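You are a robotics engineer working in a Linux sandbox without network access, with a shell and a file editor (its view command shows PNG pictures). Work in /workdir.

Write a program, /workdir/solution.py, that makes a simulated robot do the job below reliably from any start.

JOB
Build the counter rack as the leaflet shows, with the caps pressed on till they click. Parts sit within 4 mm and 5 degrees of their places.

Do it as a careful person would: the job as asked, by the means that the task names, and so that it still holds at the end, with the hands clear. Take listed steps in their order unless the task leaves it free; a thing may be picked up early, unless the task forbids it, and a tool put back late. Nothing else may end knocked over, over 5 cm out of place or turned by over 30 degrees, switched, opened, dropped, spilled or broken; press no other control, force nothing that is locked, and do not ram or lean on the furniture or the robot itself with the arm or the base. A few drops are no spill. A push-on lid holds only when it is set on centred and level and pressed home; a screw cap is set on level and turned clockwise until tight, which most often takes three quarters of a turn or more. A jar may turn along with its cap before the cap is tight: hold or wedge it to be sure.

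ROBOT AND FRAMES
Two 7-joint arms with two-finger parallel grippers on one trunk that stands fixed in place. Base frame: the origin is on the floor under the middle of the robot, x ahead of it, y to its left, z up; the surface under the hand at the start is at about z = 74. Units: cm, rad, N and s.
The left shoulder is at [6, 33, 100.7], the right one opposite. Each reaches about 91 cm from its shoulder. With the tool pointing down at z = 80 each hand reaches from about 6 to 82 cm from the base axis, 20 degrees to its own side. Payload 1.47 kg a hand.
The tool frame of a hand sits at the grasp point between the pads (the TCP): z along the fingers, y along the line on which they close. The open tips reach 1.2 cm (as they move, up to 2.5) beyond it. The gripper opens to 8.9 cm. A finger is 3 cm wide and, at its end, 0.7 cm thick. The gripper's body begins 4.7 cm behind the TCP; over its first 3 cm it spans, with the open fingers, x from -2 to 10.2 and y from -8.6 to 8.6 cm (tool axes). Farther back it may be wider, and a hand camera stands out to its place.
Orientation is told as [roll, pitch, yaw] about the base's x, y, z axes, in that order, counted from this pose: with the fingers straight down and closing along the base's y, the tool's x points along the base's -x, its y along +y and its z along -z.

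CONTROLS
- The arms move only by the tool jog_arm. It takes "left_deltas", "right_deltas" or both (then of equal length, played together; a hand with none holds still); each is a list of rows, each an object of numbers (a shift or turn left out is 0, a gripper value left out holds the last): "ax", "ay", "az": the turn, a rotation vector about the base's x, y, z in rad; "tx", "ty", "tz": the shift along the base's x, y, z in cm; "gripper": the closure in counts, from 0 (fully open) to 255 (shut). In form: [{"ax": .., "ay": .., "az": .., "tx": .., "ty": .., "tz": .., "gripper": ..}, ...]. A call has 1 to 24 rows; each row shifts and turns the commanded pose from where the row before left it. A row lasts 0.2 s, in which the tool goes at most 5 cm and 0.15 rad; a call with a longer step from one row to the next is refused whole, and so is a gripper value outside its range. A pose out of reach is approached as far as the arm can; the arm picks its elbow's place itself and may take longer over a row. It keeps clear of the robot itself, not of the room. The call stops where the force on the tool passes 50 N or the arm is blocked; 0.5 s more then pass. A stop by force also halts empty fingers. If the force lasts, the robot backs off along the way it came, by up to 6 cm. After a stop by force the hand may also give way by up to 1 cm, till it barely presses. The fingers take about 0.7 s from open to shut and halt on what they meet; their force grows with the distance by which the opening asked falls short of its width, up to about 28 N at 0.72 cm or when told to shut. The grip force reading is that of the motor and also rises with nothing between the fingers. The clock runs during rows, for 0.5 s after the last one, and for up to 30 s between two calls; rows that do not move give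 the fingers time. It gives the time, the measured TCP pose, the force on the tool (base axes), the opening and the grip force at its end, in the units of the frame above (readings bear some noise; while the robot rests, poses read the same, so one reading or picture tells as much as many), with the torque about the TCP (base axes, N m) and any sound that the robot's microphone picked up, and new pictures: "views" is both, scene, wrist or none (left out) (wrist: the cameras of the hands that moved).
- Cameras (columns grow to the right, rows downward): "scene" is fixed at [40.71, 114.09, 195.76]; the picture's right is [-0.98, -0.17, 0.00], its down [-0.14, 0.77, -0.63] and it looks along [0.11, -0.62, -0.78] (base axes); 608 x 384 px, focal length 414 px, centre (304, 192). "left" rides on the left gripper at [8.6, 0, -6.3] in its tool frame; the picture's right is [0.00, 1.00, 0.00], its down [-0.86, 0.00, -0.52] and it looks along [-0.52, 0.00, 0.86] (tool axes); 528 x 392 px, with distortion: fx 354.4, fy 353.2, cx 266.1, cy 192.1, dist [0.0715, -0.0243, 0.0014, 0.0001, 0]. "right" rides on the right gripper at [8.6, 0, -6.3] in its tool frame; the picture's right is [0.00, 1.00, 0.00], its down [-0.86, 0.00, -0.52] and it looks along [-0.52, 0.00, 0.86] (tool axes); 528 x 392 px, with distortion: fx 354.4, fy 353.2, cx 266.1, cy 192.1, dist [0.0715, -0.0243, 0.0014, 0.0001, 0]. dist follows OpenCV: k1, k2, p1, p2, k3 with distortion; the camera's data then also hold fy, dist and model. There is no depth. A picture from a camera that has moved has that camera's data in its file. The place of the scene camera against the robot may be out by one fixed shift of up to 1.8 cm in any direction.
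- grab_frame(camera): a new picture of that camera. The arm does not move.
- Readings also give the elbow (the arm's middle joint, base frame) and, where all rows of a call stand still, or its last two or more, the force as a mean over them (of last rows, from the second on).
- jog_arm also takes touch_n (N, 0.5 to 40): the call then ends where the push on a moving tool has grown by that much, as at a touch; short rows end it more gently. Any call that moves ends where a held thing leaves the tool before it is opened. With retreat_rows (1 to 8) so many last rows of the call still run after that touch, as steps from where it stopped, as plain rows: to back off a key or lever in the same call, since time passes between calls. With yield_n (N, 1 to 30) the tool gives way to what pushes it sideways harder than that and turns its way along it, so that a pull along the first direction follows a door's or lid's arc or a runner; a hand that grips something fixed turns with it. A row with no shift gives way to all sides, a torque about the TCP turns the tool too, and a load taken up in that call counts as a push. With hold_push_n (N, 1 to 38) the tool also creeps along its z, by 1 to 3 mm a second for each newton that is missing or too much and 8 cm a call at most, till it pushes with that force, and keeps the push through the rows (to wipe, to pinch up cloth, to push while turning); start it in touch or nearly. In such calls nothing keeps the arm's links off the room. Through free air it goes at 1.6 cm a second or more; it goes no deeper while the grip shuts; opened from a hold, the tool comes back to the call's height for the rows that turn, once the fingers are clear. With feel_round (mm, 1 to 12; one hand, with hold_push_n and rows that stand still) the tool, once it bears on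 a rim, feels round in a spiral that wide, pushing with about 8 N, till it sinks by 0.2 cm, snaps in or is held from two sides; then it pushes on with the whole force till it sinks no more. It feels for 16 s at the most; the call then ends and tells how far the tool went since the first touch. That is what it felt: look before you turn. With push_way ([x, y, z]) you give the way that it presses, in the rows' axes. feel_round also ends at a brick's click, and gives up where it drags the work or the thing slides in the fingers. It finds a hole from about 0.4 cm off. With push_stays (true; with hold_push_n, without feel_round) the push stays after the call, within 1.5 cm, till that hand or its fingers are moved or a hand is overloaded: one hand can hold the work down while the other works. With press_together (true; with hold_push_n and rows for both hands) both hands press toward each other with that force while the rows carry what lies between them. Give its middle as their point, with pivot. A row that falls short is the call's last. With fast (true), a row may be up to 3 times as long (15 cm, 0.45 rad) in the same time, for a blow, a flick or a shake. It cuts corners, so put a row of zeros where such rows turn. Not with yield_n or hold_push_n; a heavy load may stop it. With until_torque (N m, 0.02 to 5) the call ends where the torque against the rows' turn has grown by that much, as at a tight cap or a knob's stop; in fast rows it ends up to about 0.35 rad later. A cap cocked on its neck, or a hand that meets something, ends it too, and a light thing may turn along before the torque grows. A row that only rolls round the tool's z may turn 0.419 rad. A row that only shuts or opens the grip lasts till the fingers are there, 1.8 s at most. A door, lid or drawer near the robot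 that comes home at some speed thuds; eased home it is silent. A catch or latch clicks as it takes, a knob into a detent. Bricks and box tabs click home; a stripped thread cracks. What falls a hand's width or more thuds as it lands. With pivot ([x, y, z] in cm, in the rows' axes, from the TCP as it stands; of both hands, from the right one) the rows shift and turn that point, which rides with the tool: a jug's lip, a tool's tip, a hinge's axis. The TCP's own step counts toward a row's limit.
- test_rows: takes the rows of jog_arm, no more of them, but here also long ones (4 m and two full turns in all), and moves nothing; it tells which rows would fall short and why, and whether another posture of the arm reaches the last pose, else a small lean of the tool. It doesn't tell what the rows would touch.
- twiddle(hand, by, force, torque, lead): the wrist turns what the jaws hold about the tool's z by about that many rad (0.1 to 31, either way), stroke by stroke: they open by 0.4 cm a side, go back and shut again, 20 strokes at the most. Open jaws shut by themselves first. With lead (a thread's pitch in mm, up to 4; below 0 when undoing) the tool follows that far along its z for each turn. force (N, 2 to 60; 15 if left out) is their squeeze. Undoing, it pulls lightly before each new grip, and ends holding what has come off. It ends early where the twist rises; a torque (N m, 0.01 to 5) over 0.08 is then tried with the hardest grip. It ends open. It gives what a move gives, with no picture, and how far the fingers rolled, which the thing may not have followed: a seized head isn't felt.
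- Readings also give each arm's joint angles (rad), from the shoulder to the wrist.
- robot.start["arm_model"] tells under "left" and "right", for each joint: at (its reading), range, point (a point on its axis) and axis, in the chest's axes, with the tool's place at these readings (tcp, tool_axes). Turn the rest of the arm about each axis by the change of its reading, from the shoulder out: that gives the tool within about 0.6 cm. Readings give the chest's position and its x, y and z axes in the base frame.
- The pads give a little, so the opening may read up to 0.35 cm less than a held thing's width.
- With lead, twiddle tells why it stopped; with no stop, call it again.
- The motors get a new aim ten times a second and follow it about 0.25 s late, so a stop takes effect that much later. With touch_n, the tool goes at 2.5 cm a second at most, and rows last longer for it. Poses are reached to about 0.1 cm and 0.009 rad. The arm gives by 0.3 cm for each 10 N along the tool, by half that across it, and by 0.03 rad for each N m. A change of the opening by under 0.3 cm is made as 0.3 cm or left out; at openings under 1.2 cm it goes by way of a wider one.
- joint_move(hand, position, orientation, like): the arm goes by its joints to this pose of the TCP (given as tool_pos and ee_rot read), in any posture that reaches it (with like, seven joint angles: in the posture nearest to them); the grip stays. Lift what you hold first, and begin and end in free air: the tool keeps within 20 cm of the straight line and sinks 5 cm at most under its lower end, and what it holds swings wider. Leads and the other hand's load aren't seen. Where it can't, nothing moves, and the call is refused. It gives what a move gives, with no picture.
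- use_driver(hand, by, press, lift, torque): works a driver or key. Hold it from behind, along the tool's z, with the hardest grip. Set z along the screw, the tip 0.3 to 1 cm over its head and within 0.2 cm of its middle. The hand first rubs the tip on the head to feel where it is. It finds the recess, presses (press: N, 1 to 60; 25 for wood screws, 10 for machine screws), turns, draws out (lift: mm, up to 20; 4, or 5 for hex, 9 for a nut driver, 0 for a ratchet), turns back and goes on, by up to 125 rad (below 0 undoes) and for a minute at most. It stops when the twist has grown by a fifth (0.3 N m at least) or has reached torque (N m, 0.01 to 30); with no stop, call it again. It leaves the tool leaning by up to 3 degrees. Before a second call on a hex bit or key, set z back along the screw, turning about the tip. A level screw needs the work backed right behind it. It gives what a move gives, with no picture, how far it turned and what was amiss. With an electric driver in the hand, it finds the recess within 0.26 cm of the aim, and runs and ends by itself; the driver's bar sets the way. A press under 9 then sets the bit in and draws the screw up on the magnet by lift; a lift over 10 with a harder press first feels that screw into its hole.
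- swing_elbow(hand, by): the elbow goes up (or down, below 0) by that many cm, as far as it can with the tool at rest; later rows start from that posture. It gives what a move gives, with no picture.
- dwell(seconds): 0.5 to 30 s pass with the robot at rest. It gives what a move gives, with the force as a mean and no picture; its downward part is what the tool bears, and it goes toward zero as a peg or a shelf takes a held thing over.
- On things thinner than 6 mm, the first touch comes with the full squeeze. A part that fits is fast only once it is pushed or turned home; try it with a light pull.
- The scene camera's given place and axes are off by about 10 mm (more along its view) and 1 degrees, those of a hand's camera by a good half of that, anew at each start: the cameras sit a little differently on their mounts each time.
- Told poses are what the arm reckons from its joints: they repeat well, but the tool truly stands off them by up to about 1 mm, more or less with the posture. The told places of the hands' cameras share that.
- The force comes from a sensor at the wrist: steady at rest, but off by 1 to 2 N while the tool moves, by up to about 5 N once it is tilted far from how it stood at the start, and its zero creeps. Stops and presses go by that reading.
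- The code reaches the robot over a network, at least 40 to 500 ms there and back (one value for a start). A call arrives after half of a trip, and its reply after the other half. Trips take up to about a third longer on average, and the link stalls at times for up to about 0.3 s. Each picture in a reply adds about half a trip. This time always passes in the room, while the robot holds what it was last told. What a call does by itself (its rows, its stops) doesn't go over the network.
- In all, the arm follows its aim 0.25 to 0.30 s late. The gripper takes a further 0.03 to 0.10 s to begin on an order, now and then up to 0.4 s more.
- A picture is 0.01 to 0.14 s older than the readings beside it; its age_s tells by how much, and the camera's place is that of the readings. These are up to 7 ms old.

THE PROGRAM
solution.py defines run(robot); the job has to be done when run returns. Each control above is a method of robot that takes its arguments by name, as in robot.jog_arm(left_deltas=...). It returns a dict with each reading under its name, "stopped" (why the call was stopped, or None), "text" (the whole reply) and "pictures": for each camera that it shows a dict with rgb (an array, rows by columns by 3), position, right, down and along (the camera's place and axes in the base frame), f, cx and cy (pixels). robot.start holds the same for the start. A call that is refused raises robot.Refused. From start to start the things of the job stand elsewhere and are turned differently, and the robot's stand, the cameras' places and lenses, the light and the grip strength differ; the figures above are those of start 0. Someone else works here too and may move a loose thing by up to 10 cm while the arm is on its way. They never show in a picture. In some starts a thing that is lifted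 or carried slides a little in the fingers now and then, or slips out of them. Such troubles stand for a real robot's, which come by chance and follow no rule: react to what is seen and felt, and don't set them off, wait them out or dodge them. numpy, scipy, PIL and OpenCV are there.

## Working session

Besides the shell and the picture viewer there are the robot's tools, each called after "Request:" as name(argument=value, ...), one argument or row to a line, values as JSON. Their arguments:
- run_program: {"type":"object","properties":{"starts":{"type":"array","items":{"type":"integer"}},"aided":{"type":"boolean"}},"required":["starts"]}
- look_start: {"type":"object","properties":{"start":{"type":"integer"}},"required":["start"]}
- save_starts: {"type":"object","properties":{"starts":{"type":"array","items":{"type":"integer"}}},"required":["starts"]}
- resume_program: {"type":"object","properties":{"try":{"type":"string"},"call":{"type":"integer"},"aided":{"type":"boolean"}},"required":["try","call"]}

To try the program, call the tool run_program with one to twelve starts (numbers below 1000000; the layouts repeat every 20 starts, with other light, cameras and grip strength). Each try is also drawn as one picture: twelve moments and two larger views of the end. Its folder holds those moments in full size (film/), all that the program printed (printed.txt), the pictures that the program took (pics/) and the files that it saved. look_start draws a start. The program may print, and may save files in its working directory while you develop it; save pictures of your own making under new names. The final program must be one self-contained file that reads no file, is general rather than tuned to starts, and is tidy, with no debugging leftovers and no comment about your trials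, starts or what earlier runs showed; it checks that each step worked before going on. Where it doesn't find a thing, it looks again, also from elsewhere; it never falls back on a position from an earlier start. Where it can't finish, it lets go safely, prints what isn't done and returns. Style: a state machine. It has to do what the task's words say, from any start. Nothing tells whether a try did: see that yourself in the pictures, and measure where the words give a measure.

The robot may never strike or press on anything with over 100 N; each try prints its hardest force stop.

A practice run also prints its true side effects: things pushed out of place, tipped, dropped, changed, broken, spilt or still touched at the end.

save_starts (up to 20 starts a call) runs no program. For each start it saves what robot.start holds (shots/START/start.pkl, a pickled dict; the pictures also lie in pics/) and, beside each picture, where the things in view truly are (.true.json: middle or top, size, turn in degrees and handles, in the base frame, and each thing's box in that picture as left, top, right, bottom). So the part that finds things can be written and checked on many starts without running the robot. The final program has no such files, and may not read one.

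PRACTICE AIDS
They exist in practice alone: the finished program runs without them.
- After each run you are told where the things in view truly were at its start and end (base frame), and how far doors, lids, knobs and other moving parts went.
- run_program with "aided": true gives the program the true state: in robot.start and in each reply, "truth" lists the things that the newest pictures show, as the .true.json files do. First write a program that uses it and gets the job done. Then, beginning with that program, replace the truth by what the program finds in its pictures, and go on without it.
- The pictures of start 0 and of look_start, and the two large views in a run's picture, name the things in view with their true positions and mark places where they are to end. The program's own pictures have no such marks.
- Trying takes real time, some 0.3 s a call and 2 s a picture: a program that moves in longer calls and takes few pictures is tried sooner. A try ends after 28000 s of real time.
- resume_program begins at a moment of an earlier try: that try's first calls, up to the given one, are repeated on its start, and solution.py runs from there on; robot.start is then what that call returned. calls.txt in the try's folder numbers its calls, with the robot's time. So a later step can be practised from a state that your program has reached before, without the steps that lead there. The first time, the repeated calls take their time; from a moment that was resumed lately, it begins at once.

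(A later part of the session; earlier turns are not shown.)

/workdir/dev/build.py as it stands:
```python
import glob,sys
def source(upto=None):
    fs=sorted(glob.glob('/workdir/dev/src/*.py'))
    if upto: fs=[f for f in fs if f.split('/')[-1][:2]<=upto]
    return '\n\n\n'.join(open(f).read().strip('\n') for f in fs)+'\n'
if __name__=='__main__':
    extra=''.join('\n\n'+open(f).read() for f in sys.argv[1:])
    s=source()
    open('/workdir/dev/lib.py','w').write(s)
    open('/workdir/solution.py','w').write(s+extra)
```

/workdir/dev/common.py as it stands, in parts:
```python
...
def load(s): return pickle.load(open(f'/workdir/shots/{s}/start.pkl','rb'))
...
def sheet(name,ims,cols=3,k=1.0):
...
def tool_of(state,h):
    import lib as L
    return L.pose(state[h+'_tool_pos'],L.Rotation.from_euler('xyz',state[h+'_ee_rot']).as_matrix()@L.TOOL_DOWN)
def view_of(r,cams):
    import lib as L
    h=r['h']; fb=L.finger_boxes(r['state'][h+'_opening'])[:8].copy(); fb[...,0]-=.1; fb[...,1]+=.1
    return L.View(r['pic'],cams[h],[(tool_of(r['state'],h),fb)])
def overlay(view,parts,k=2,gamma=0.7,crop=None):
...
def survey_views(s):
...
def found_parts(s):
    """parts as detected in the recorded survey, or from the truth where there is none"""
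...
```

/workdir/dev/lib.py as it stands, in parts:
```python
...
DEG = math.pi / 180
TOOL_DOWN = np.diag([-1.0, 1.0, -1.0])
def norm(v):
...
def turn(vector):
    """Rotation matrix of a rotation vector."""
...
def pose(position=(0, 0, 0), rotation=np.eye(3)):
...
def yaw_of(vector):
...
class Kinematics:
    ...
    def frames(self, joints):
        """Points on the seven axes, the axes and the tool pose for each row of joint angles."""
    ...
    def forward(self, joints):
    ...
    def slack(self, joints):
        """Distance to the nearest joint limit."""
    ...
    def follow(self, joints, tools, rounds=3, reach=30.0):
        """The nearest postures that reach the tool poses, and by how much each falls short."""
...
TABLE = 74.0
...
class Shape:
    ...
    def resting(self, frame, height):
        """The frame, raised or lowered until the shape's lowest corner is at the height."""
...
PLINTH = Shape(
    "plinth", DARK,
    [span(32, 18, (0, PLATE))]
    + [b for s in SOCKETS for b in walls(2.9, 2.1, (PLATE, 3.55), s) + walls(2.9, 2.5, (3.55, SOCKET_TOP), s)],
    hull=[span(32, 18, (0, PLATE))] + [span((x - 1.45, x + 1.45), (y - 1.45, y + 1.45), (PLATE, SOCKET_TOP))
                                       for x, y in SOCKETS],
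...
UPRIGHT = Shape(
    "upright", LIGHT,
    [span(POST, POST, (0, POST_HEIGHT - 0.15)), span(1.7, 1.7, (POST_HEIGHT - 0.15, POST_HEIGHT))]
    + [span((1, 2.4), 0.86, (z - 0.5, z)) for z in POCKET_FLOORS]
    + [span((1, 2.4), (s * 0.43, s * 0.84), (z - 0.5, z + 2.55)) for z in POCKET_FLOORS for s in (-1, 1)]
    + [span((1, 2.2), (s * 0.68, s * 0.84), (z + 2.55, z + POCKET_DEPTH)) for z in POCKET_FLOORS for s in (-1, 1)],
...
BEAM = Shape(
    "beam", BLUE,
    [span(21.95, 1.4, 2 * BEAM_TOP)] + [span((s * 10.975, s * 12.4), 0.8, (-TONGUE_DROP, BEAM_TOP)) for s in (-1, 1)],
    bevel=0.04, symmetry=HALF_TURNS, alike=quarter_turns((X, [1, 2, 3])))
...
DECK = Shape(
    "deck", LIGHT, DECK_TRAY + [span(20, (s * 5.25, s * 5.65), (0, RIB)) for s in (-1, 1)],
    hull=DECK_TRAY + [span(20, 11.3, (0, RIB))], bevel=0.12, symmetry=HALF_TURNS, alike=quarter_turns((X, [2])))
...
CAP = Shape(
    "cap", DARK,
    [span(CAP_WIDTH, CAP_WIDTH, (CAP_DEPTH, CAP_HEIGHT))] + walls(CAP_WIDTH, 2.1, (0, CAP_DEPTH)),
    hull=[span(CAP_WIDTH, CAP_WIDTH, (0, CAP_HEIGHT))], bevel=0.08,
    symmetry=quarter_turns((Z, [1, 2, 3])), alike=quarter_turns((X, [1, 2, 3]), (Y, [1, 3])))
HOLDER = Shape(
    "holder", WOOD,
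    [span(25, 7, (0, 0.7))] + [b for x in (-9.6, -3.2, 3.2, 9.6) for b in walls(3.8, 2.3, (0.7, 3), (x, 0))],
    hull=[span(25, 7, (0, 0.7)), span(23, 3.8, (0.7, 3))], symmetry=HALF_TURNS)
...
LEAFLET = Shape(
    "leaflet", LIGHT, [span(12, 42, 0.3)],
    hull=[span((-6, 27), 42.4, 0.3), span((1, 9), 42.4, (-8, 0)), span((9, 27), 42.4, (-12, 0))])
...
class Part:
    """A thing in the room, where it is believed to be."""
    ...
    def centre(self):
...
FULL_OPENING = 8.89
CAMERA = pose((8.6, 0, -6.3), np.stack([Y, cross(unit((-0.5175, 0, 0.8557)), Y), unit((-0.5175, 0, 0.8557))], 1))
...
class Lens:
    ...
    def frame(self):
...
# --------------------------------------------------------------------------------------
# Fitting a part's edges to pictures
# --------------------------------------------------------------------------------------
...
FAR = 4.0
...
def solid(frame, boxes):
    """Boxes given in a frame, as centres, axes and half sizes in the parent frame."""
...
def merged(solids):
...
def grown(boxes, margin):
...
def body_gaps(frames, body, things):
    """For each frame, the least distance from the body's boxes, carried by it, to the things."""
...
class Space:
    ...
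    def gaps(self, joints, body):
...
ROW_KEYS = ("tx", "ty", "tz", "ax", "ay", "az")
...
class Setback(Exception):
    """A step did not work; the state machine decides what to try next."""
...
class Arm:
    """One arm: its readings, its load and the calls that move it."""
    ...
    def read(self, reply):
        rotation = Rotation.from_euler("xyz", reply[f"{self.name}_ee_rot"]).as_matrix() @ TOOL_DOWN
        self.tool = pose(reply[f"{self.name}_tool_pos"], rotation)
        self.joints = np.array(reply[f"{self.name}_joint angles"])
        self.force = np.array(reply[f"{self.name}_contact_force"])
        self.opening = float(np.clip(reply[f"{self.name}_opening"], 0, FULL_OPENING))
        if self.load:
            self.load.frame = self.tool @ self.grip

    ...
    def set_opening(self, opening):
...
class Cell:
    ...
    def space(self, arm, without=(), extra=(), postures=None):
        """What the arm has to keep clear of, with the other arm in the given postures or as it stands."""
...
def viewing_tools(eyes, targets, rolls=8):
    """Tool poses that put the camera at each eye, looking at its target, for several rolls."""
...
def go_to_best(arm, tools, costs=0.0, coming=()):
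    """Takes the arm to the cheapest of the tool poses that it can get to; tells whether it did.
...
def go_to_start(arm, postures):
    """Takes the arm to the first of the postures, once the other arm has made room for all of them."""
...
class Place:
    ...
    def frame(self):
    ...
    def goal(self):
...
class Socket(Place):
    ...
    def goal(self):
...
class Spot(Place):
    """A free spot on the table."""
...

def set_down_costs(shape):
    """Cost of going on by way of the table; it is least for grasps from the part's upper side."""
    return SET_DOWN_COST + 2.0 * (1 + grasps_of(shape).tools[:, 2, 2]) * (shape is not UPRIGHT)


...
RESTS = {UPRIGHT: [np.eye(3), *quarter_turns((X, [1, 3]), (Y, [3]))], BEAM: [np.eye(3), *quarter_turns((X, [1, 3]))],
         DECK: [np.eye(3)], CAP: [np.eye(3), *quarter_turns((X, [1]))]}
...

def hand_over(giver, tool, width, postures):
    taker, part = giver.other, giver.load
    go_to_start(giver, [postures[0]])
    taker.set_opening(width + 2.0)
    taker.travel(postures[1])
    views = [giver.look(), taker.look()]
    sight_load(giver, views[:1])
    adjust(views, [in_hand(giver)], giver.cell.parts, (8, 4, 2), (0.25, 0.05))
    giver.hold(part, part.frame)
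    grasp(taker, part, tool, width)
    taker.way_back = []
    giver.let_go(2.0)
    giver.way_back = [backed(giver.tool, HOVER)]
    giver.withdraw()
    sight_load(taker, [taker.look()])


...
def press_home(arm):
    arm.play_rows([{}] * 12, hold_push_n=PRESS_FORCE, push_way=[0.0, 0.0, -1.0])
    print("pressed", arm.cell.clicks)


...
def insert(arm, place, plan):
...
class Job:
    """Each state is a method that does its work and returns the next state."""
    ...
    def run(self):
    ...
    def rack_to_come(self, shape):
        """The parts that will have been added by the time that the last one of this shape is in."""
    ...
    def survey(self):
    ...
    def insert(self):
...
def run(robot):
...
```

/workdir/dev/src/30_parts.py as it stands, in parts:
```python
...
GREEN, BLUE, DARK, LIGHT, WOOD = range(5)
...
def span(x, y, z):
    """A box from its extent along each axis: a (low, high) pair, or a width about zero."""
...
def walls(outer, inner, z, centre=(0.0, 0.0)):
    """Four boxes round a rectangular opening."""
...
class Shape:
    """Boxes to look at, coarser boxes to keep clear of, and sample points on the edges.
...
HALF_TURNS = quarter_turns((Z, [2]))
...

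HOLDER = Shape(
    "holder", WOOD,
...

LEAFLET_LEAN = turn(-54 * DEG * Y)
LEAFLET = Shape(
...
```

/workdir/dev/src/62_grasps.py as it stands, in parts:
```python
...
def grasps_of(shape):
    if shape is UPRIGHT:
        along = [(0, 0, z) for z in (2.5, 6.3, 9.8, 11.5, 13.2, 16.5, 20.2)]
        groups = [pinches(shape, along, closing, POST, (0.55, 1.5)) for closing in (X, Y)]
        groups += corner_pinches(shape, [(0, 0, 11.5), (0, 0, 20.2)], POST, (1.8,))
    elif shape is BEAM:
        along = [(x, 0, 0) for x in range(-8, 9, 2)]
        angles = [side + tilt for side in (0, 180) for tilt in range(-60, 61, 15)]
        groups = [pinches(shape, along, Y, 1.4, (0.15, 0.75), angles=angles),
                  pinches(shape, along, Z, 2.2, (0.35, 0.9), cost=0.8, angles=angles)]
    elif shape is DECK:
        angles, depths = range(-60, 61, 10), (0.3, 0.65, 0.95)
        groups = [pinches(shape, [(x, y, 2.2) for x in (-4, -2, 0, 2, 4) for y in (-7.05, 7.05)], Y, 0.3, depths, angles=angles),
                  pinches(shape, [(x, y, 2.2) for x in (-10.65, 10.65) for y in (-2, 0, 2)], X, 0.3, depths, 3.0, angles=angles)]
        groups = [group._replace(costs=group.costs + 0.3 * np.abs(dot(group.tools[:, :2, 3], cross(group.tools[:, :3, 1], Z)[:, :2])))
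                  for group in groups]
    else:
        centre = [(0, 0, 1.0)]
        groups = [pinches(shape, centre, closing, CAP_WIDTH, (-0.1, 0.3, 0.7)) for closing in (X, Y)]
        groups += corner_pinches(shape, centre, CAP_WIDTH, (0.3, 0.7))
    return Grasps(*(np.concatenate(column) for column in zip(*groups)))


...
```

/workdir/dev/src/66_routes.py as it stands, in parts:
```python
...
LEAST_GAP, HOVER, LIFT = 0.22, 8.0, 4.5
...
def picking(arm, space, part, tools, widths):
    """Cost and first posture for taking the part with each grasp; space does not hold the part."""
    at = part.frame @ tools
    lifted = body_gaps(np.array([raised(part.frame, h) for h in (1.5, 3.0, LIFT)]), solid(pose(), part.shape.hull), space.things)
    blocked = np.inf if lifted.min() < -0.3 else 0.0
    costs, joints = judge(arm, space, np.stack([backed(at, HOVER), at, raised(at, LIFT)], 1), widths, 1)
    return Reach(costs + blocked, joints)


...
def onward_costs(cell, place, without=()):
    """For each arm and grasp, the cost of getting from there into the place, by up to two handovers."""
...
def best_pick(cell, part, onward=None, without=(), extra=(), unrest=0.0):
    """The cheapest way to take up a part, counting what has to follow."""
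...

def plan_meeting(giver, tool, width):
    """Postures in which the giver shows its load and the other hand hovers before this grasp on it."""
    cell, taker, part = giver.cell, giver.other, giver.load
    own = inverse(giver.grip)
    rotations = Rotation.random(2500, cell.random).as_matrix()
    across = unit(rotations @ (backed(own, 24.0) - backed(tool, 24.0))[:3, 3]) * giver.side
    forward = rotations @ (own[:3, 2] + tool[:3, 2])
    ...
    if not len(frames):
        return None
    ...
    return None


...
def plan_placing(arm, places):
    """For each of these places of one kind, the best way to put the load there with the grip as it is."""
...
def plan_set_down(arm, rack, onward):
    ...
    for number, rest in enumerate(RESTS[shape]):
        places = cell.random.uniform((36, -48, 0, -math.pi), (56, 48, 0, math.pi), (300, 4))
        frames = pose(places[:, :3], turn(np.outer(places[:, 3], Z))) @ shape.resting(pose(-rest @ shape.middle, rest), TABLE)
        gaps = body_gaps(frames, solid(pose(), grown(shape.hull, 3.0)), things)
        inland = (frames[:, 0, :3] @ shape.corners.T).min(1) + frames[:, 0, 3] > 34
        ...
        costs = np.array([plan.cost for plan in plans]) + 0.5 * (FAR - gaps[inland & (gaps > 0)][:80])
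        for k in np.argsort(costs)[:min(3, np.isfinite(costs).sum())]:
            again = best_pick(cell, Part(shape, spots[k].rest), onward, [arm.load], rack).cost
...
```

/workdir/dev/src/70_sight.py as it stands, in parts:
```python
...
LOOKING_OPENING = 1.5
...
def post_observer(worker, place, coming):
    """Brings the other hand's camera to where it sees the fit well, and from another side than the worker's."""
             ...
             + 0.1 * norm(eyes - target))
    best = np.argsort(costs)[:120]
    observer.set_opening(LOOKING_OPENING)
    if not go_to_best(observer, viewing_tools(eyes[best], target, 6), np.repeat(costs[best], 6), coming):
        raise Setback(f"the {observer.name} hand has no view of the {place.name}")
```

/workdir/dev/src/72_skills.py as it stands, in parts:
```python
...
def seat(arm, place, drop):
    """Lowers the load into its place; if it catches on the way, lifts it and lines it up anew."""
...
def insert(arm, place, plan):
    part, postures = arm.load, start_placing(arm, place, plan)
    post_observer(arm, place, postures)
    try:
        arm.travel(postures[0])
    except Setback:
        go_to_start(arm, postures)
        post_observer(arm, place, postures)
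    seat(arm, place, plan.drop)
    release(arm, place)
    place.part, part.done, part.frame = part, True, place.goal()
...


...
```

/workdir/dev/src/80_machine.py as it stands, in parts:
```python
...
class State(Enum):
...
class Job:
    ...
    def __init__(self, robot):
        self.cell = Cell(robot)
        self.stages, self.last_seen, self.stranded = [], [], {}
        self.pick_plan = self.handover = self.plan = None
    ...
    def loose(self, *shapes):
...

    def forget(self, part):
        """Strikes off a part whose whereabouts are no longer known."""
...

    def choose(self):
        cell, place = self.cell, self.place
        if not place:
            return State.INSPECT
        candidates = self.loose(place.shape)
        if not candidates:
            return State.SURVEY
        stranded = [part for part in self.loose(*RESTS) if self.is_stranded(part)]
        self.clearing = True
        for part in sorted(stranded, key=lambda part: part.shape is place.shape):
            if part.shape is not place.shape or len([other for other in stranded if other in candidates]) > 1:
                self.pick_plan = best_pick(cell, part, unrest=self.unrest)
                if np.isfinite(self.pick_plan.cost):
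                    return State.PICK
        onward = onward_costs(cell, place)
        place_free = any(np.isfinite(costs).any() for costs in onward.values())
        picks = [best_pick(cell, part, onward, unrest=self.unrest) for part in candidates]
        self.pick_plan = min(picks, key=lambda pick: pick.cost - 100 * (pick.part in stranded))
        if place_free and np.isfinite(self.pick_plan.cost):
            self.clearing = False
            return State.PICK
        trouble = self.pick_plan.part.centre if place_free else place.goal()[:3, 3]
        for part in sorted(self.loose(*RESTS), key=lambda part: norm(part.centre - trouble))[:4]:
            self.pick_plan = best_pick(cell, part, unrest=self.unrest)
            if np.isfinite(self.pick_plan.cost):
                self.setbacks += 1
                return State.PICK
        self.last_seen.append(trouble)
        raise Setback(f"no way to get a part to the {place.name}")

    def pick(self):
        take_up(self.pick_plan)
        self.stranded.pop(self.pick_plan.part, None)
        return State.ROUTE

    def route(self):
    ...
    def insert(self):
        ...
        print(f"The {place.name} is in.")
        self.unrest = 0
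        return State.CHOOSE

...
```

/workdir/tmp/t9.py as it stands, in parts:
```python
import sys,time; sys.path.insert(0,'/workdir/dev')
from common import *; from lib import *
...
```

```bash
cd /workdir && cat > dev/mock.py <<'EOF'
"""planner-only run: perfect perception, kinematic robot.  mock.py [-v] [-dP] layouts"""
import sys,time,traceback,io,contextlib; sys.path.insert(0,'/workdir/dev')
from common import *; import lib as L; from lib import *
np.set_printoptions(precision=2,suppress=True,linewidth=200)
V='-v' in sys.argv; DROP=float(next((a[2:] for a in sys.argv if a.startswith('-d')),0))
class R:
    class Refused(Exception): pass
    def __init__(s,n):
        s.start=load(n); s.st={k:v for k,v in s.start.items() if k!='pictures'}; s.hint=0; s.rng=np.random.default_rng(n); s.t=0; s.pics=0
    def K(s,h): return s.job.cell.arms[h=='right'].kinematics
    def set(s,h,q):
        T=s.K(h).forward(q); s.st[h+'_joint angles']=q; s.st[h+'_tool_pos']=T[:3,3]; s.st[h+'_ee_rot']=Rotation.from_matrix(T[:3,:3]@TOOL_DOWN).as_euler('xyz')
    def reply(s,text=''): return dict(s.st,stopped=None,text=text)
    def joint_move(s,hand,position,orientation,like):
        s.set(hand,np.array(like)); s.t+=3.5
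        a=s.job.cell.arms[hand=='right']
        if a.load and s.rng.random()<DROP: s.st[hand+'_opening']=0.; s.lost.append((a.load.shape,np.array(position))); LOG.append('DROP')
        return s.reply()
    def jog_arm(s,left_deltas=None,right_deltas=None,**kw):
        h='left' if left_deltas else 'right'; rows=left_deltas or right_deltas; q=np.array(s.st[h+'_joint angles']); T=s.K(h).forward(q); s.t+=.7
        for r in rows:
            d=np.array([r.get(k,0.) for k in ROW_KEYS]); T=pose(T[:3,3]+d[:3],turn(d[3:])@T[:3,:3]); s.t+=max(.2,norm(d[:3])/2.5)
            q,e=s.K(h).follow(q,T[None],6); q=q[0]
            if e[0]>.15 or s.K(h).slack(q)<0: LOG.append('SHORT%.1f'%e[0])
            if 'gripper' in r: s.st[h+'_opening']=s.hint if r['gripper']==255 else FULL_OPENING*(1-r['gripper']/255)
        s.set(h,q); return s.reply('click' if 'hold_push_n' in kw else '')
class Vw:
    def __init__(s,arm): s.frame=arm.tool@CAMERA
def look(arm): arm.cell.robot.pics+=1; return Vw(arm)
L.Arm.look=look
L.find_plinth=lambda cell,views: next(p for p in cell.robot.P if p.shape is PLINTH)
L.still_there=lambda *a: True
def stock(cell,views):
    r=cell.robot; cell.parts+=[p for p in r.P if p.shape is not PLINTH]; r.P=[]
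    for sh,at in r.lost:
        rests=[sh.alike[k][:3,:3] for k in range(len(sh.alike))] if sh in (CAP,BEAM) else RESTS[sh][-3:]
        for k in range(500):
            Rr=turn(Z*r.rng.uniform(0,7))@rests[r.rng.integers(len(rests))]
            c=at+r.rng.normal(0,3+k/20,3); c[0]=max(c[0],34)
            f=sh.resting(pose(c-Rr@sh.middle,Rr),TABLE)
            if body_gaps(f[None],solid(pose(),sh.hull),merged([solid(*p.blocker) for p in cell.parts]))[0]>.1: break
        cell.parts.append(Part(sh,f)); LOG.append(str(cell.parts[-1].centre[:2].round())+str(f[2,:3].round()))
    r.lost=[]
L.take_stock=stock
for n in [k for k in dir(L) if k.startswith('sight_')]: setattr(L,n,lambda *a,**k: True)
g=L.grasp
def grasp(arm,part,tool,width,*a): arm.cell.robot.hint=width; return g(arm,part,tool,width,*a)
L.grasp=grasp
def tag(name,f):
    o=getattr(L,name)
    def w(*a,**k):
        LOG.append(f(*a,**k))
        if V: print(LOG[-1],file=sys.stderr)
        return o(*a,**k)
    setattr(L,name,w)
tag('take_up',lambda p:'|%s%s%.0f'%(p.part.shape.name[0],p.arm.name[0].upper(),p.cost)); tag('hand_over',lambda *a:'H'); tag('set_down',lambda *a:'S'); tag('insert',lambda a,p,pl:'i%.0f'%pl.cost+('^%.1f'%pl.drop if pl.drop else ''))
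for s in [int(a) for a in sys.argv[1:] if a[0]!='-']:
    LOG=[]; r=R(s); r.P=found_parts(s); r.lost=[]; t=time.time(); r.job=Job(r); out=io.StringIO()
    try:
        with contextlib.redirect_stdout(out): r.job.run()
    except Exception: traceback.print_exc()
    msgs=[l for l in out.getvalue().split('\n') if l and not l.endswith('is in.') and not l.startswith('pressed') and 'slipped' not in l]
    print(s,'cpu %.0fs robot %.0fs pics %d'%(time.time()-t,r.t,r.pics),''.join(x if x[0] in '|HSi' else ' '+x+' ' for x in LOG),msgs[:6],msgs[6:][-1:],flush=True)
EOF
export OMP_NUM_THREADS=1 OPENBLAS_NUM_THREADS=1; (timeout 500 python3 dev/mock.py 0 3 > tmp/o1 2>&1 & timeout 500 python3 dev/mock.py 9 19 > tmp/o2 2>&1; wait); cat tmp/o1 tmp/o2 | cut -c1-900
```

```text
Traceback (most recent call last):
  File "/workdir/dev/mock.py", line 60, in <module>
    with contextlib.redirect_stdout(out): r.job.run()
                                          ~~~~~~~~~^^
  File "/workdir/dev/lib.py", line 2160, in run
    state = getattr(self, state.name.lower())()
  File "/workdir/dev/lib.py", line 2282, in hand_over
    hand_over(self.carrier, *self.handover[1:])
    ~~~~~~~~~^^^^^^^^^^^^^^^^^^^^^^^^^^^^^^^^^^
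  File "/workdir/dev/mock.py", line 54, in w
    return o(*a,**k)
  File "/workdir/dev/lib.py", line 2021, in hand_over
    adjust(views, [in_hand(giver)], giver.cell.parts, (8, 4, 2), (0.25, 0.05))
    ~~~~~~^^^^^^^^^^^^^^^^^^^^^^^^^^^^^^^^^^^^^^^^^^^^^^^^^^^^^^^^^^^^^^^^^^^^
  File "/workdir/dev/lib.py", line 654, in adjust
    cameras = list({id(view.camera): view.camera for view in views}.values())
                       ^^^^^^^^^^^
AttributeError: 'Vw' object has no attribute 'camera'
0 cpu 9s robot 215s pics 18 |uL3i1|uL2i2|uL5i2|uL9H [] []
Traceback (most recent call last):
  File "/workdir/dev/mock.py", line 60, in <module>
    with contextlib.redirect_stdout(out): r.job.run()
                                          ~~~~~~~~~^^
  File "/workdir/dev/lib.py", line 2160, in run
    state = getattr(self, state.name.lower())()
  File "/workdir/dev/lib.py", line 2282, in hand_over
    hand_over(self.carrier, *self.handover[1:])
    ~~~~~~~~~^^^^^^^^^^^^^^^^^^^^^^^^^^^^^^^^^^
  File "/workdir/dev/mock.py", line 54, in w
    return o(*a,**k)
  File "/workdir/dev/lib.py", line 2021, in hand_over
    adjust(views, [in_hand(giver)], giver.cell.parts, (8, 4, 2), (0.25, 0.05))
    ~~~~~~^^^^^^^^^^^^^^^^^^^^^^^^^^^^^^^^^^^^^^^^^^^^^^^^^^^^^^^^^^^^^^^^^^^^
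  File "/workdir/dev/lib.py", line 654, in adjust
    cameras = list({id(view.camera): view.camera for view in views}.values())
                       ^^^^^^^^^^^
AttributeError: 'Vw' object has no attribute 'camera'
3 cpu 13s robot 219s pics 18 |uL4i1|uR2i1|uL2i1|uL7H [] []
9 cpu 31s robot 743s pics 26 |uL3i1|uL2i2|uL2i1|uL4i1|bL7i3|bR5i2|dR4i2|bL5i2|bR3i1|dL6i2|cL3i2|cR3i3|cL4i2|cL3i2 ['The rack is built.'] []
19 cpu 109s robot 996s pics 74 |cL28S|uL2i2|uL5i1|dL28S|cL26S|cL26S|cL26S|cL26S|cL26S|cL26S|cL26S|cL26S|cL26S|cL26S|cL26S|cL26S|cL26SSHORT0.0SHORT0.0SHORT0.0SHORT0.0SHORT0.0SHORT0.0|cL26S|cL26S|cL26S|cL26S|cL26S|cL26S|cL26S|cL26S|cL26S|cL26S|cL26S|cL26S|cL26S|cL26S|cL26S ['SET_DOWN: there is no spot to set the deck down', 'Not done: near left upright, near right upright, lower far beam, lower near beam, lower deck, upper far beam, upper near beam, upper deck, cap of the far left upright, cap of the far right upright, cap of the near left upright, cap of the near right upright'] []
```

```bash
cd /workdir && sed -i "s/^L.take_stock=stock/L.take_stock=stock; L.adjust=lambda *a,**k: None/" dev/mock.py && python3 - <<'EOF'
import sys; sys.path.insert(0,'dev')
from common import *; from lib import *
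np.set_printoptions(precision=2,suppress=True,linewidth=200)
for s in (19,8,6,18):
    print(s)
    for p in found_parts(s):
        if p.shape in (UPRIGHT,HOLDER,PLINTH) and s in(19,8) or p.shape in (BEAM,PLINTH) and s in (6,18): print('  ',p.shape.name,p.centre,round(yaw_of(p.frame[:3,0])/DEG),p.frame[2,:3])
V=survey_views(19)
sheet('a',[overlay(V[k],found_parts(19),k=1.5) for k in (3,4)],2)
EOF
```

```text
19
   plinth [66.08  5.14 75.9 ] 90 [0. 0. 1.]
   holder [64.24 48.22 75.5 ] 177 [ 0. -0.  1.]
   upright [44.3  41.8  84.75] -157 [0. 0. 1.]
   upright [70.67 45.76 85.68] 96 [ 0. -0.  1.]
   upright [56.64 45.91 85.68] 40 [ 0. -0.  1.]
   upright [82.84 51.72 84.75] 107 [ 0. -0.  1.]
8
   plinth [66.13 -5.08 75.9 ] 90 [0. 0. 1.]
   holder [54.61 41.41 75.5 ] 160 [0. 0. 1.]
   upright [76.15 36.51 84.75] 163 [ 0. -0.  1.]
   upright [73.   46.07 84.75] 130 [ 0. -0.  1.]
   upright [61.72 40.94 85.5 ] 73 [-0.  0.  1.]
   upright [82.58 13.36 84.75] 152 [ 0. -0.  1.]
6
   beam [ 67.9 -16.5  75.1] 3 [0. 0. 1.]
   beam [ 65.  -20.1  75.1] 0 [0. 0. 1.]
   beam [ 63.9 -23.5  75.1] 0 [0. 0. 1.]
   beam [ 59.2 -30.5  75.1] -178 [0. 0. 1.]
   plinth [66.   5.  75.9] -90 [0. 0. 1.]
18
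   plinth [66.02  0.05 75.9 ] 90 [0. 0. 1.]
   beam [81.99 -5.55 75.1 ] 73 [ 0. -0.  1.]
   beam [ 63.61 -25.84  75.1 ] 3 [-0.  0.  1.]
   beam [ 48.32 -17.91  75.1 ] 89 [-0. -0.  1.]
   beam [ 65.16 -31.35  75.1 ] 178 [-0.  0.  1.]
```

View /workdir/tmp/a.png

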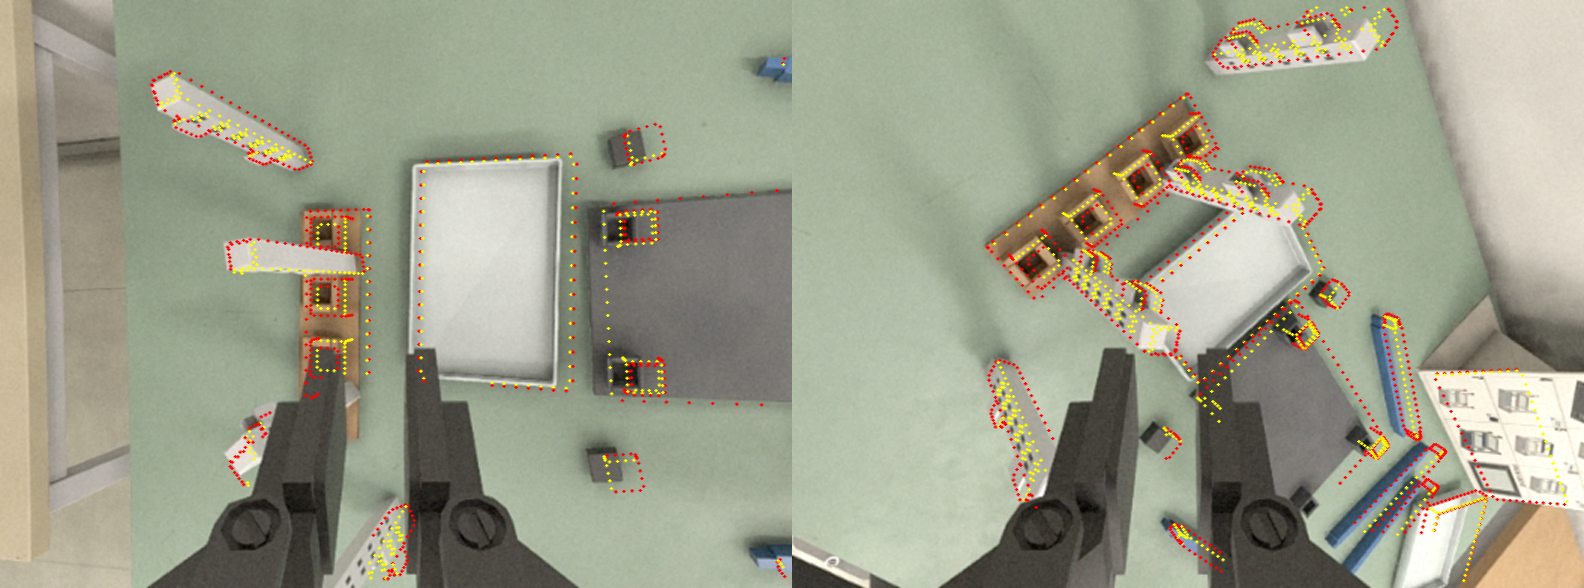

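```bash
cd /workdir && cat > dev/ed.py <<'EOF'
def sub(f,a,b,n=1):
    p='/workdir/dev/src/'+f if not f.startswith('/') else f; s=open(p).read(); assert a in s,(f,a); open(p,'w').write(s.replace(a,b,n))
def cut(f,a,b,new):
    """replace from the start of a up to (not including) b; b None = end of file"""
    p='/workdir/dev/src/'+f; s=open(p).read(); i=s.index(a); j=len(s) if b is None else s.index(b,i+1); open(p,'w').write(s[:i]+new+s[j:])
EOF
python3 - <<'EOF'
import sys; sys.path.insert(0,'dev')
from ed import *
cut('30_parts.py','HOLDER = Shape(','LEAFLET_LEAN','''HOLDER_CUPS = (-9.6, -3.2, 3.2, 9.6)
HOLDER = Shape(
    "holder", WOOD,
    [span(25, 7, (0, 0.7))] + [b for x in HOLDER_CUPS for b in walls(3.8, 2.3, (0.7, 3), (x, 0))],
    hull=[span(25, 7, (0, 0.7))] + [span((x - 1.9, x + 1.9), 3.8, (0.7, 3)) for x in HOLDER_CUPS], symmetry=HALF_TURNS)

''')
sub('66_routes.py','''for h in (1.5, 3.0, LIFT)]), solid(pose(), part.shape.hull), space.things)
    blocked = np.inf if lifted.min() < -0.3 else 0.0''','''for h in (0.0, 1.5, 3.0, LIFT)]), solid(pose(), part.shape.hull), space.things)
    blocked = np.inf if lifted.min() < min(0.0, lifted[0]) - 0.3 else 0.0''')
sub('66_routes.py','''        places = cell.random.uniform((36, -48, 0, -math.pi), (56, 48, 0, math.pi), (300, 4))''','''        places = cell.random.uniform((36, -54, 0, -math.pi), (62, 54, 0, math.pi), (1500, 4))''')
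cut('66_routes.py','        gaps = body_gaps(frames, solid(pose(), grown(shape.hull, 3.0))','        for k in np.argsort(costs)[:min(3','''        gaps = body_gaps(frames, solid(pose(), grown(shape.hull, 1.5)), things)
        inland = (frames[:, 0, :3] @ shape.corners.T).min(1) + frames[:, 0, 3] > 34
        chosen = np.argsort(-gaps - cell.random.random(len(gaps)))
        chosen = chosen[inland[chosen] & (gaps[chosen] > 0)][:80]
        if not len(chosen):
            continue
        spots = [Spot(shape, frame) for frame in frames[chosen]]
        plans = plan_placing(arm, spots)
        costs = np.array([plan.cost for plan in plans]) + 0.5 * (FAR - gaps[chosen])
''')
sub('80_machine.py','''        for part in sorted(self.loose(*RESTS), key=lambda part: norm(part.centre - trouble))[:4]:
            self.pick_plan = best_pick(cell, part, unrest=self.unrest)
            if np.isfinite(self.pick_plan.cost):
                self.setbacks += 1
                return State.PICK
''','''        for part in sorted(self.loose(*RESTS), key=lambda part: norm(part.centre - trouble)):
            if part not in self.cleared and norm(part.centre - trouble) < 32:
                self.pick_plan = best_pick(cell, part, unrest=self.unrest)
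                if np.isfinite(self.pick_plan.cost):
                    self.cleared.append(part)
                    return State.PICK
''')
sub('80_machine.py','self.stages, self.last_seen, self.stranded = [], [], {}','self.stages, self.last_seen, self.cleared, self.stranded = [], [], [], {}')
sub('80_machine.py','        self.unrest = 0\n','        self.unrest, self.cleared = 0, []\n')
EOF
python3 dev/build.py dev/log.py; export OMP_NUM_THREADS=1 OPENBLAS_NUM_THREADS=1; (timeout 570 python3 dev/mock.py 0 1 2 3 4 5 6 7 8 > tmp/o1 2>&1 & timeout 570 python3 dev/mock.py 19 18 17 16 15 14 13 12 11 10 > tmp/o2 2>&1; wait); cat tmp/o1 tmp/o2 | cut -c1-500
```

```text
0 cpu 32s robot 800s pics 35 |uL3i1|uL2i2|uL5i2|uL9Hi1|bR13Hi6^1.2|bR4i2|dR4i2|bR9Hi2|bR3i1|dL6i1|cL4i3|cR3i3|cL3i2|cR4i2 ['The rack is built.'] []
1 cpu 32s robot 799s pics 34 |cL32S|uL3i1|uL6i1|uL3i1|uL9Hi1|bL13Hi7^1.2|bR4i1|dR3i1|bR4i2|bR2i1|dL5i1|cL3i2|cR4i3|cL3i2|cR3i2 ['The rack is built.'] []
2 cpu 29s robot 774s pics 28 |cL29S|uL3i1|uL3i2|uL4i1|uL3i1|bL6i3|bR4i2|dR4i2|bR6i3|bR3i1|dL5i1|cL3i2|cR3i3|cL4i2|cL4i2 ['The rack is built.'] []
3 cpu 47s robot 2324s pics 410 |uL4i1|uR2i1|uL2i1|uL7Hi1|bR13Hi5^1.2|bR5i2|dR4i2|bR10Hi2|bR3i1|dL7i1|cL4i2|cR3i2|cL3i2 ['CHOOSE: no way to get a part to the cap of the near right upright', 'CHOOSE: no way to get a part to the cap of the near right upright', 'CHOOSE: no way to get a part to the cap of the near right upright', 'CHOOSE: no way to get a part to the cap of the near right upright', 'CHOOSE: no way to get a part to the cap of the near right upright', 'CHOOSE: no way to get a part to th
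4 cpu 64s robot 810s pics 30 |cR28S|uL3i1|uR2i1i1i1|uR2i1|uL3i2|bR6i3|bR4i1|dR3i1|bR3i2|bR2i1|dR9i3|cL4i2|cR3i2|cL3i2|cR4i2i2i2S|cR3i2 ['INSERT: the left hand has no view of the far right upright', 'INSERT: the left hand has no view of the far right upright', 'INSERT: the left hand has no view of the cap of the near right upright', 'INSERT: the left hand has no view of the cap of the near right upright', 'INSERT: the left hand has no view of the cap of the near right upright', 'The rack is built
5 cpu 29s robot 801s pics 32 |uL3i2|uL5i2|uL2i1|uL8Hi1|bR13Hi6^1.2|bR2i1|dR4i2|bR6i2|bR3i1|dL5i1|cL3i2|cR4i2|cL3i2|cR3i2 ['The rack is built.'] []
6 cpu 315s robot 1594s pics 259 |uL3i1|uL9Hi2|uL2i1|uL8Hi1|bR13Hi6^1.2|bR6i1|dR5i2|cR26S ['CHOOSE: no way to get a part to the upper far beam', 'CHOOSE: no way to get a part to the upper far beam', 'CHOOSE: no way to get a part to the upper far beam', 'CHOOSE: no way to get a part to the upper far beam', 'CHOOSE: no way to get a part to the upper far beam', 'CHOOSE: no way to get a part to the upper far beam'] ['Not done: upper far beam, upper near beam, upper deck, cap of the far left upright, 
19 cpu 33s robot 752s pics 28 |cL28S|uL2i2|uL3i2|uL3i1|uL3i2|bL6i3|bR3i2|dL4i2|bR6i3|bR8i4^1.2|dR4i1|cL4i2|cR3i2|cR3i3|cL3i2 ['The rack is built.'] []
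18 cpu 32s robot 800s pics 34 |bR30S|uL3i2|uL3i2|uL3i1|uL9Hi2|bL12Hi5^1.2|bR3i1|dR4i2|bR4i2|bR2i1|dL5i1|cL3i2|cR3i2|cR4i2|cL6i2 ['The rack is built.'] []
17 cpu 29s robot 838s pics 37 |cR29S|uL3i2|uL6i5|uL4i1|uL8Hi1|bR13Hi6^1.2|bR3i1|dR3i1|bR9Hi2|bR4i1|dL10i1|cL4i3|cR4i3|cR3i2|cR4i2 ['The rack is built.'] []
16 cpu 32s robot 803s pics 34 |cR29S|uL3i1|uL2i1|uL3i1|uL9Hi1|bL12Hi6^1.2|bR4i1|dR3i1|bR4i2|bR4i1|dL5i1|cL3i2|cR3i2|cL3i2|cR3i2 ['The rack is built.'] []
15 cpu 74s robot 922s pics 41 |uL3i1|uL6i3|uL8Hi1|uL11Hi1i1i1S|uR2i1i1i1S|uR2i1i1i1S|uR2i1|bR13Hi6^1.2|bR3i1|dR4i1|bR5i3|bR2i1|dL5i1|cL3i2|cR3i2|cR3i2|cR3i2 ['INSERT: the left hand has no view of the near right upright', 'INSERT: the left hand has no view of the near right upright', 'INSERT: the left hand has no view of the near right upright', 'INSERT: the left hand has no view of the near right upright', 'INSERT: the left hand has no view of the near right upright', 'INSERT: the left hand has 
14 cpu 37s robot 819s pics 32 |uL3i1|uR5i2|uL2i1|uL8Hi1|bR12Hi5^1.2|bR4i1|dR4i1|bR4i3|bR4i1|dL4i1|cL3i2|cR4i2|cL3i2|cL4i2 ['The rack is built.'] []
13 cpu 38s robot 751s pics 26 |uL3i1|uL6i4|uL3i2|uL4i1|bR5i3|bR3i1|dR3i1|bR4i2|bR3i1|dL6i2|cL4i2|cR3i2|cR3i2|cR3i2 ['The rack is built.'] []
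12 cpu 30s robot 799s pics 32 |uL4i1|uL3i2|uL4i1|uL4i1|bR13Hi6^1.2|bR7i4|dR4i2|bR10Hi3|bR6i2|dL7i3|cL5i3|cR5i3|cL4i3|cR3i2 ['The rack is built.'] []
11 cpu 35s robot 783s pics 29 |uL3i1|uR2i1|uL2i1|uL8Hi1|bL5i3|bR4i2|dL4i2|bL5i2|bR3i1|dR3i1|cL4i2|cR3i2|cL3i2|cR3i2 ['The rack is built.'] []
10 cpu 31s robot 776s pics 32 |uL3i1|uL3i1|uL2i1|uL8Hi2|bR12Hi5^1.2|bR2i1|dR3i2|bR5i2|bR3i1|dL8i2|cL3i2|cR4i2|cL3i2|cL3i2 ['The rack is built.'] []
```

```bash
cd /workdir && cat > tmp/t13.py <<'EOF'
import sys; sys.argv=['x']; exec(open('/workdir/dev/mock.py').read())
for s in (3,6):
    LOG=[]; r=R(s); r.P=found_parts(s); r.lost=[]; j=r.job=Job(r); j.survey(); c=j.cell
    for p in j.loose(*RESTS):
        gone = j.loose(UPRIGHT, p.shape) if p.shape is not CAP else j.loose(*RESTS)
        if p.shape is (CAP if s==3 else BEAM) or p.shape is UPRIGHT: print(s,p.shape.name,p.centre,round(yaw_of(p.frame[:3,0])/DEG),'%.1f %.1f %.1f'%(best_pick(c,p).cost,best_pick(c,p,None,j.loose(*RESTS)).cost,best_pick(c,p,None,gone,j.rack_to_come(p.shape)).cost))
    print([ (p.shape.name,p.centre) for p in c.parts if p.shape in (LEAFLET,DECK)])
EOF
python3 tmp/t13.py
```

```text
3 upright [41.7  38.35 84.75] -152 26.2 26.2 26.2
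3 upright [56.71 14.6  84.75] 145 26.6 26.6 26.6
3 upright [56.11 30.85 84.75] 39 26.4 26.4 26.4
3 upright [80.08 50.24 84.75] 31 27.2 26.7 26.7
3 cap [50.99 -1.69 74.9 ] -1 26.3 26.3 26.3
3 cap [56.13 -0.15 74.9 ] -6 26.4 26.4 26.8
3 cap [87.19  2.21 74.9 ] 60 inf 29.8 inf
3 cap [55.11 -7.28 74.9 ] 81 26.3 26.3 26.4
[('deck', array([76.31, 26.62, 75.4 ])), ('deck', array([ 65.54, -49.87,  75.4 ])), ('leaflet', array([ 92.89, -38.29,  79.16]))]
6 beam [ 67.9 -16.5  75.1] 3 28.6 26.8 27.1
6 beam [ 65.  -20.1  75.1] 0 inf 26.6 26.6
6 beam [ 63.9 -23.5  75.1] 0 inf 26.5 26.5
6 beam [ 59.2 -30.5  75.1] -178 26.4 26.4 26.4
6 upright [90.66 19.98 84.75] -24 27.7 27.7 28.3
6 upright [83.97 44.3  84.75] 25 27.9 26.8 26.8
6 upright [84.98 37.27 84.75] 28 26.7 26.7 27.1
6 upright [44.66 33.36 84.75] 51 26.1 26.1 26.1
[('deck', array([64.1, 31.6, 75.4])), ('deck', array([ 48.7, -47. ,  75.4])), ('leaflet', array([ 90.91, -33.55,  79.53]))]
```

```bash
cd /workdir && python3 - <<'EOF'
import sys; sys.path.insert(0,'dev')
from ed import *
sub('62_grasps.py','(0.15, 0.75), angles=angles)','(0.0, 0.75), angles=angles)')
cut('70_sight.py','    best = np.argsort(costs)[:120]',None,'''    observer.set_opening(LOOKING_OPENING)
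    return any(go_to_best(observer, viewing_tools(eyes[batch], target, 6), np.repeat(costs[batch], 6), coming)
               for batch in np.array_split(np.argsort(costs), 3))
''')
cut('72_skills.py','    post_observer(arm, place, postures)\n    try:','    seat(arm, place, plan.drop)','''    go_to_start(arm, postures)
    if not post_observer(arm, place, postures):
        raise Setback(f"the {arm.other.name} hand has no view of the {place.name}")
''')
cut('80_machine.py','    def choose(self):','    def pick(self):','''    def choose(self):
        cell, place = self.cell, self.place
        if not place:
            return State.INSPECT
        candidates = self.loose(place.shape)
        if not candidates:
            return State.SURVEY
        stranded = sorted(filter(self.is_stranded, self.loose(*RESTS)), key=lambda part: part in candidates)
        urgent = [stranded.pop()] if stranded and stranded[-1] in candidates else []
        if any(self.plan_clearing(part) for part in stranded):
            return State.PICK
        onward = onward_costs(cell, place)
        if not any(np.isfinite(costs).any() for costs in onward.values()):
            near_by = sorted(self.loose(*RESTS), key=lambda part: norm(part.centre - place.goal()[:3, 3]))
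            if any(self.plan_clearing(part) for part in near_by):
                return State.PICK
            raise Setback(f"there is no way in for the {place.name}")
        for parts in (urgent, candidates):
            picks = [best_pick(cell, part, onward, unrest=self.unrest) for part in parts]
            if any(np.isfinite(pick.cost) for pick in picks):
                self.pick_plan, self.clearing = min(picks, key=lambda pick: pick.cost), False
                return State.PICK
            if any(self.plan_clearing(part) for part in parts):
                return State.PICK
        self.last_seen.append(candidates[0].centre)
        raise Setback(f"no {place.shape.name} is within reach")

''')
sub('80_machine.py','''    def forget(self, part):''','''    def plan_clearing(self, part):
        """Plans to move the part to a free spot, or first another that is in its way; false if neither can be done."""
        if part in self.cleared:
            return False
        self.pick_plan, self.clearing = best_pick(self.cell, part, unrest=self.unrest), True
        if not np.isfinite(self.pick_plan.cost):
            others = [other for other in self.loose(*RESTS) if other is not part and other not in self.cleared]
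            picks = (best_pick(self.cell, other, unrest=self.unrest) for other in obstructions(self.cell, part, others))
            self.pick_plan = next((pick for pick in picks if np.isfinite(pick.cost)), None)
        return self.pick_plan is not None

    def forget(self, part):''')
sub('80_machine.py','''        self.stranded.pop(self.pick_plan.part, None)
''','''        self.stranded.pop(self.pick_plan.part, None)
        self.cleared += [self.pick_plan.part] * self.clearing
''')
sub('66_routes.py','''def plan_meeting(''','''def obstructions(cell, part, others):
    """Those of the other parts that have to go before this one can be taken up."""
    if not np.isfinite(best_pick(cell, part, None, others).cost):
        return []
    for other in sorted(others, key=lambda other: -norm(other.centre - part.centre)):
        fewer = [each for each in others if each is not other]
        if np.isfinite(best_pick(cell, part, None, fewer).cost):
            others = fewer
    return others


def plan_meeting(''')
EOF
python3 dev/build.py dev/log.py; export OMP_NUM_THREADS=1 OPENBLAS_NUM_THREADS=1; (timeout 570 python3 dev/mock.py 3 4 7 > tmp/o1 2>&1 & timeout 570 python3 dev/mock.py 6 15 8 > tmp/o2 2>&1; wait); cat tmp/o1 tmp/o2 | cut -c1-500
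```

```text
3 cpu 34s robot 962s pics 39 |uL27S|cL29S|uL3i2|uR3i1|uL2i1|uL8Hi2|bR14Hi6^1.2|bR3i2|dR4i2|bR10Hi2|bR3i1|dL8i1|cL4i2|cR4i2|cR3i3|cR3i2 ['The rack is built.'] []
4 cpu 31s robot 808s pics 28 |cR28S|uL3i1|uR3i2|uL2i1|uL4i2|bR6i3|bR4i1|dR3i1|bR4i2|bR3i1|dR9i3|cL4i2|cR3i2|cR3i2|cR4i2 ['The rack is built.'] []
7 cpu 31s robot 821s pics 28 |cR29S|uL4i2|uR4i2|uL3i1|uL6i1|bR7i3|bR4i1|dR3i1|bR4i2|bR4i1|dL5i2|cL4i2|cR3i2|cR3i3|cR3i2 ['The rack is built.'] []
6 cpu 29s robot 868s pics 35 |uL3i1|uL9Hi1|uL2i1|uL8Hi1|bR14Hi6^1.2|bR5i1|dR4i2|bR6i3|bR2i1|dL5i1|cL3i2|cR4i2|cR4i3|cR3i2 ['The rack is built.'] []
15 cpu 26s robot 846s pics 35 |uL3i1|uL6i3|uL8Hi1|uL11Hi1|bR13Hi6^1.2|bR3i1|dR4i1|bR4i4|bR2i1|dL5i1|cL3i2|cR3i2|cL3i2|cR3i3 ['The rack is built.'] []
8 cpu 29s robot 794s pics 28 |cL30S|uL4i2|uL4i2|uL3i1|uL3i1|bR6i3|bR3i1|dR4i1|bR4i2|bR3i1|dL5i2|cL3i3|cR4i2|cR3i2|cR3i2 ['The rack is built.'] []
```

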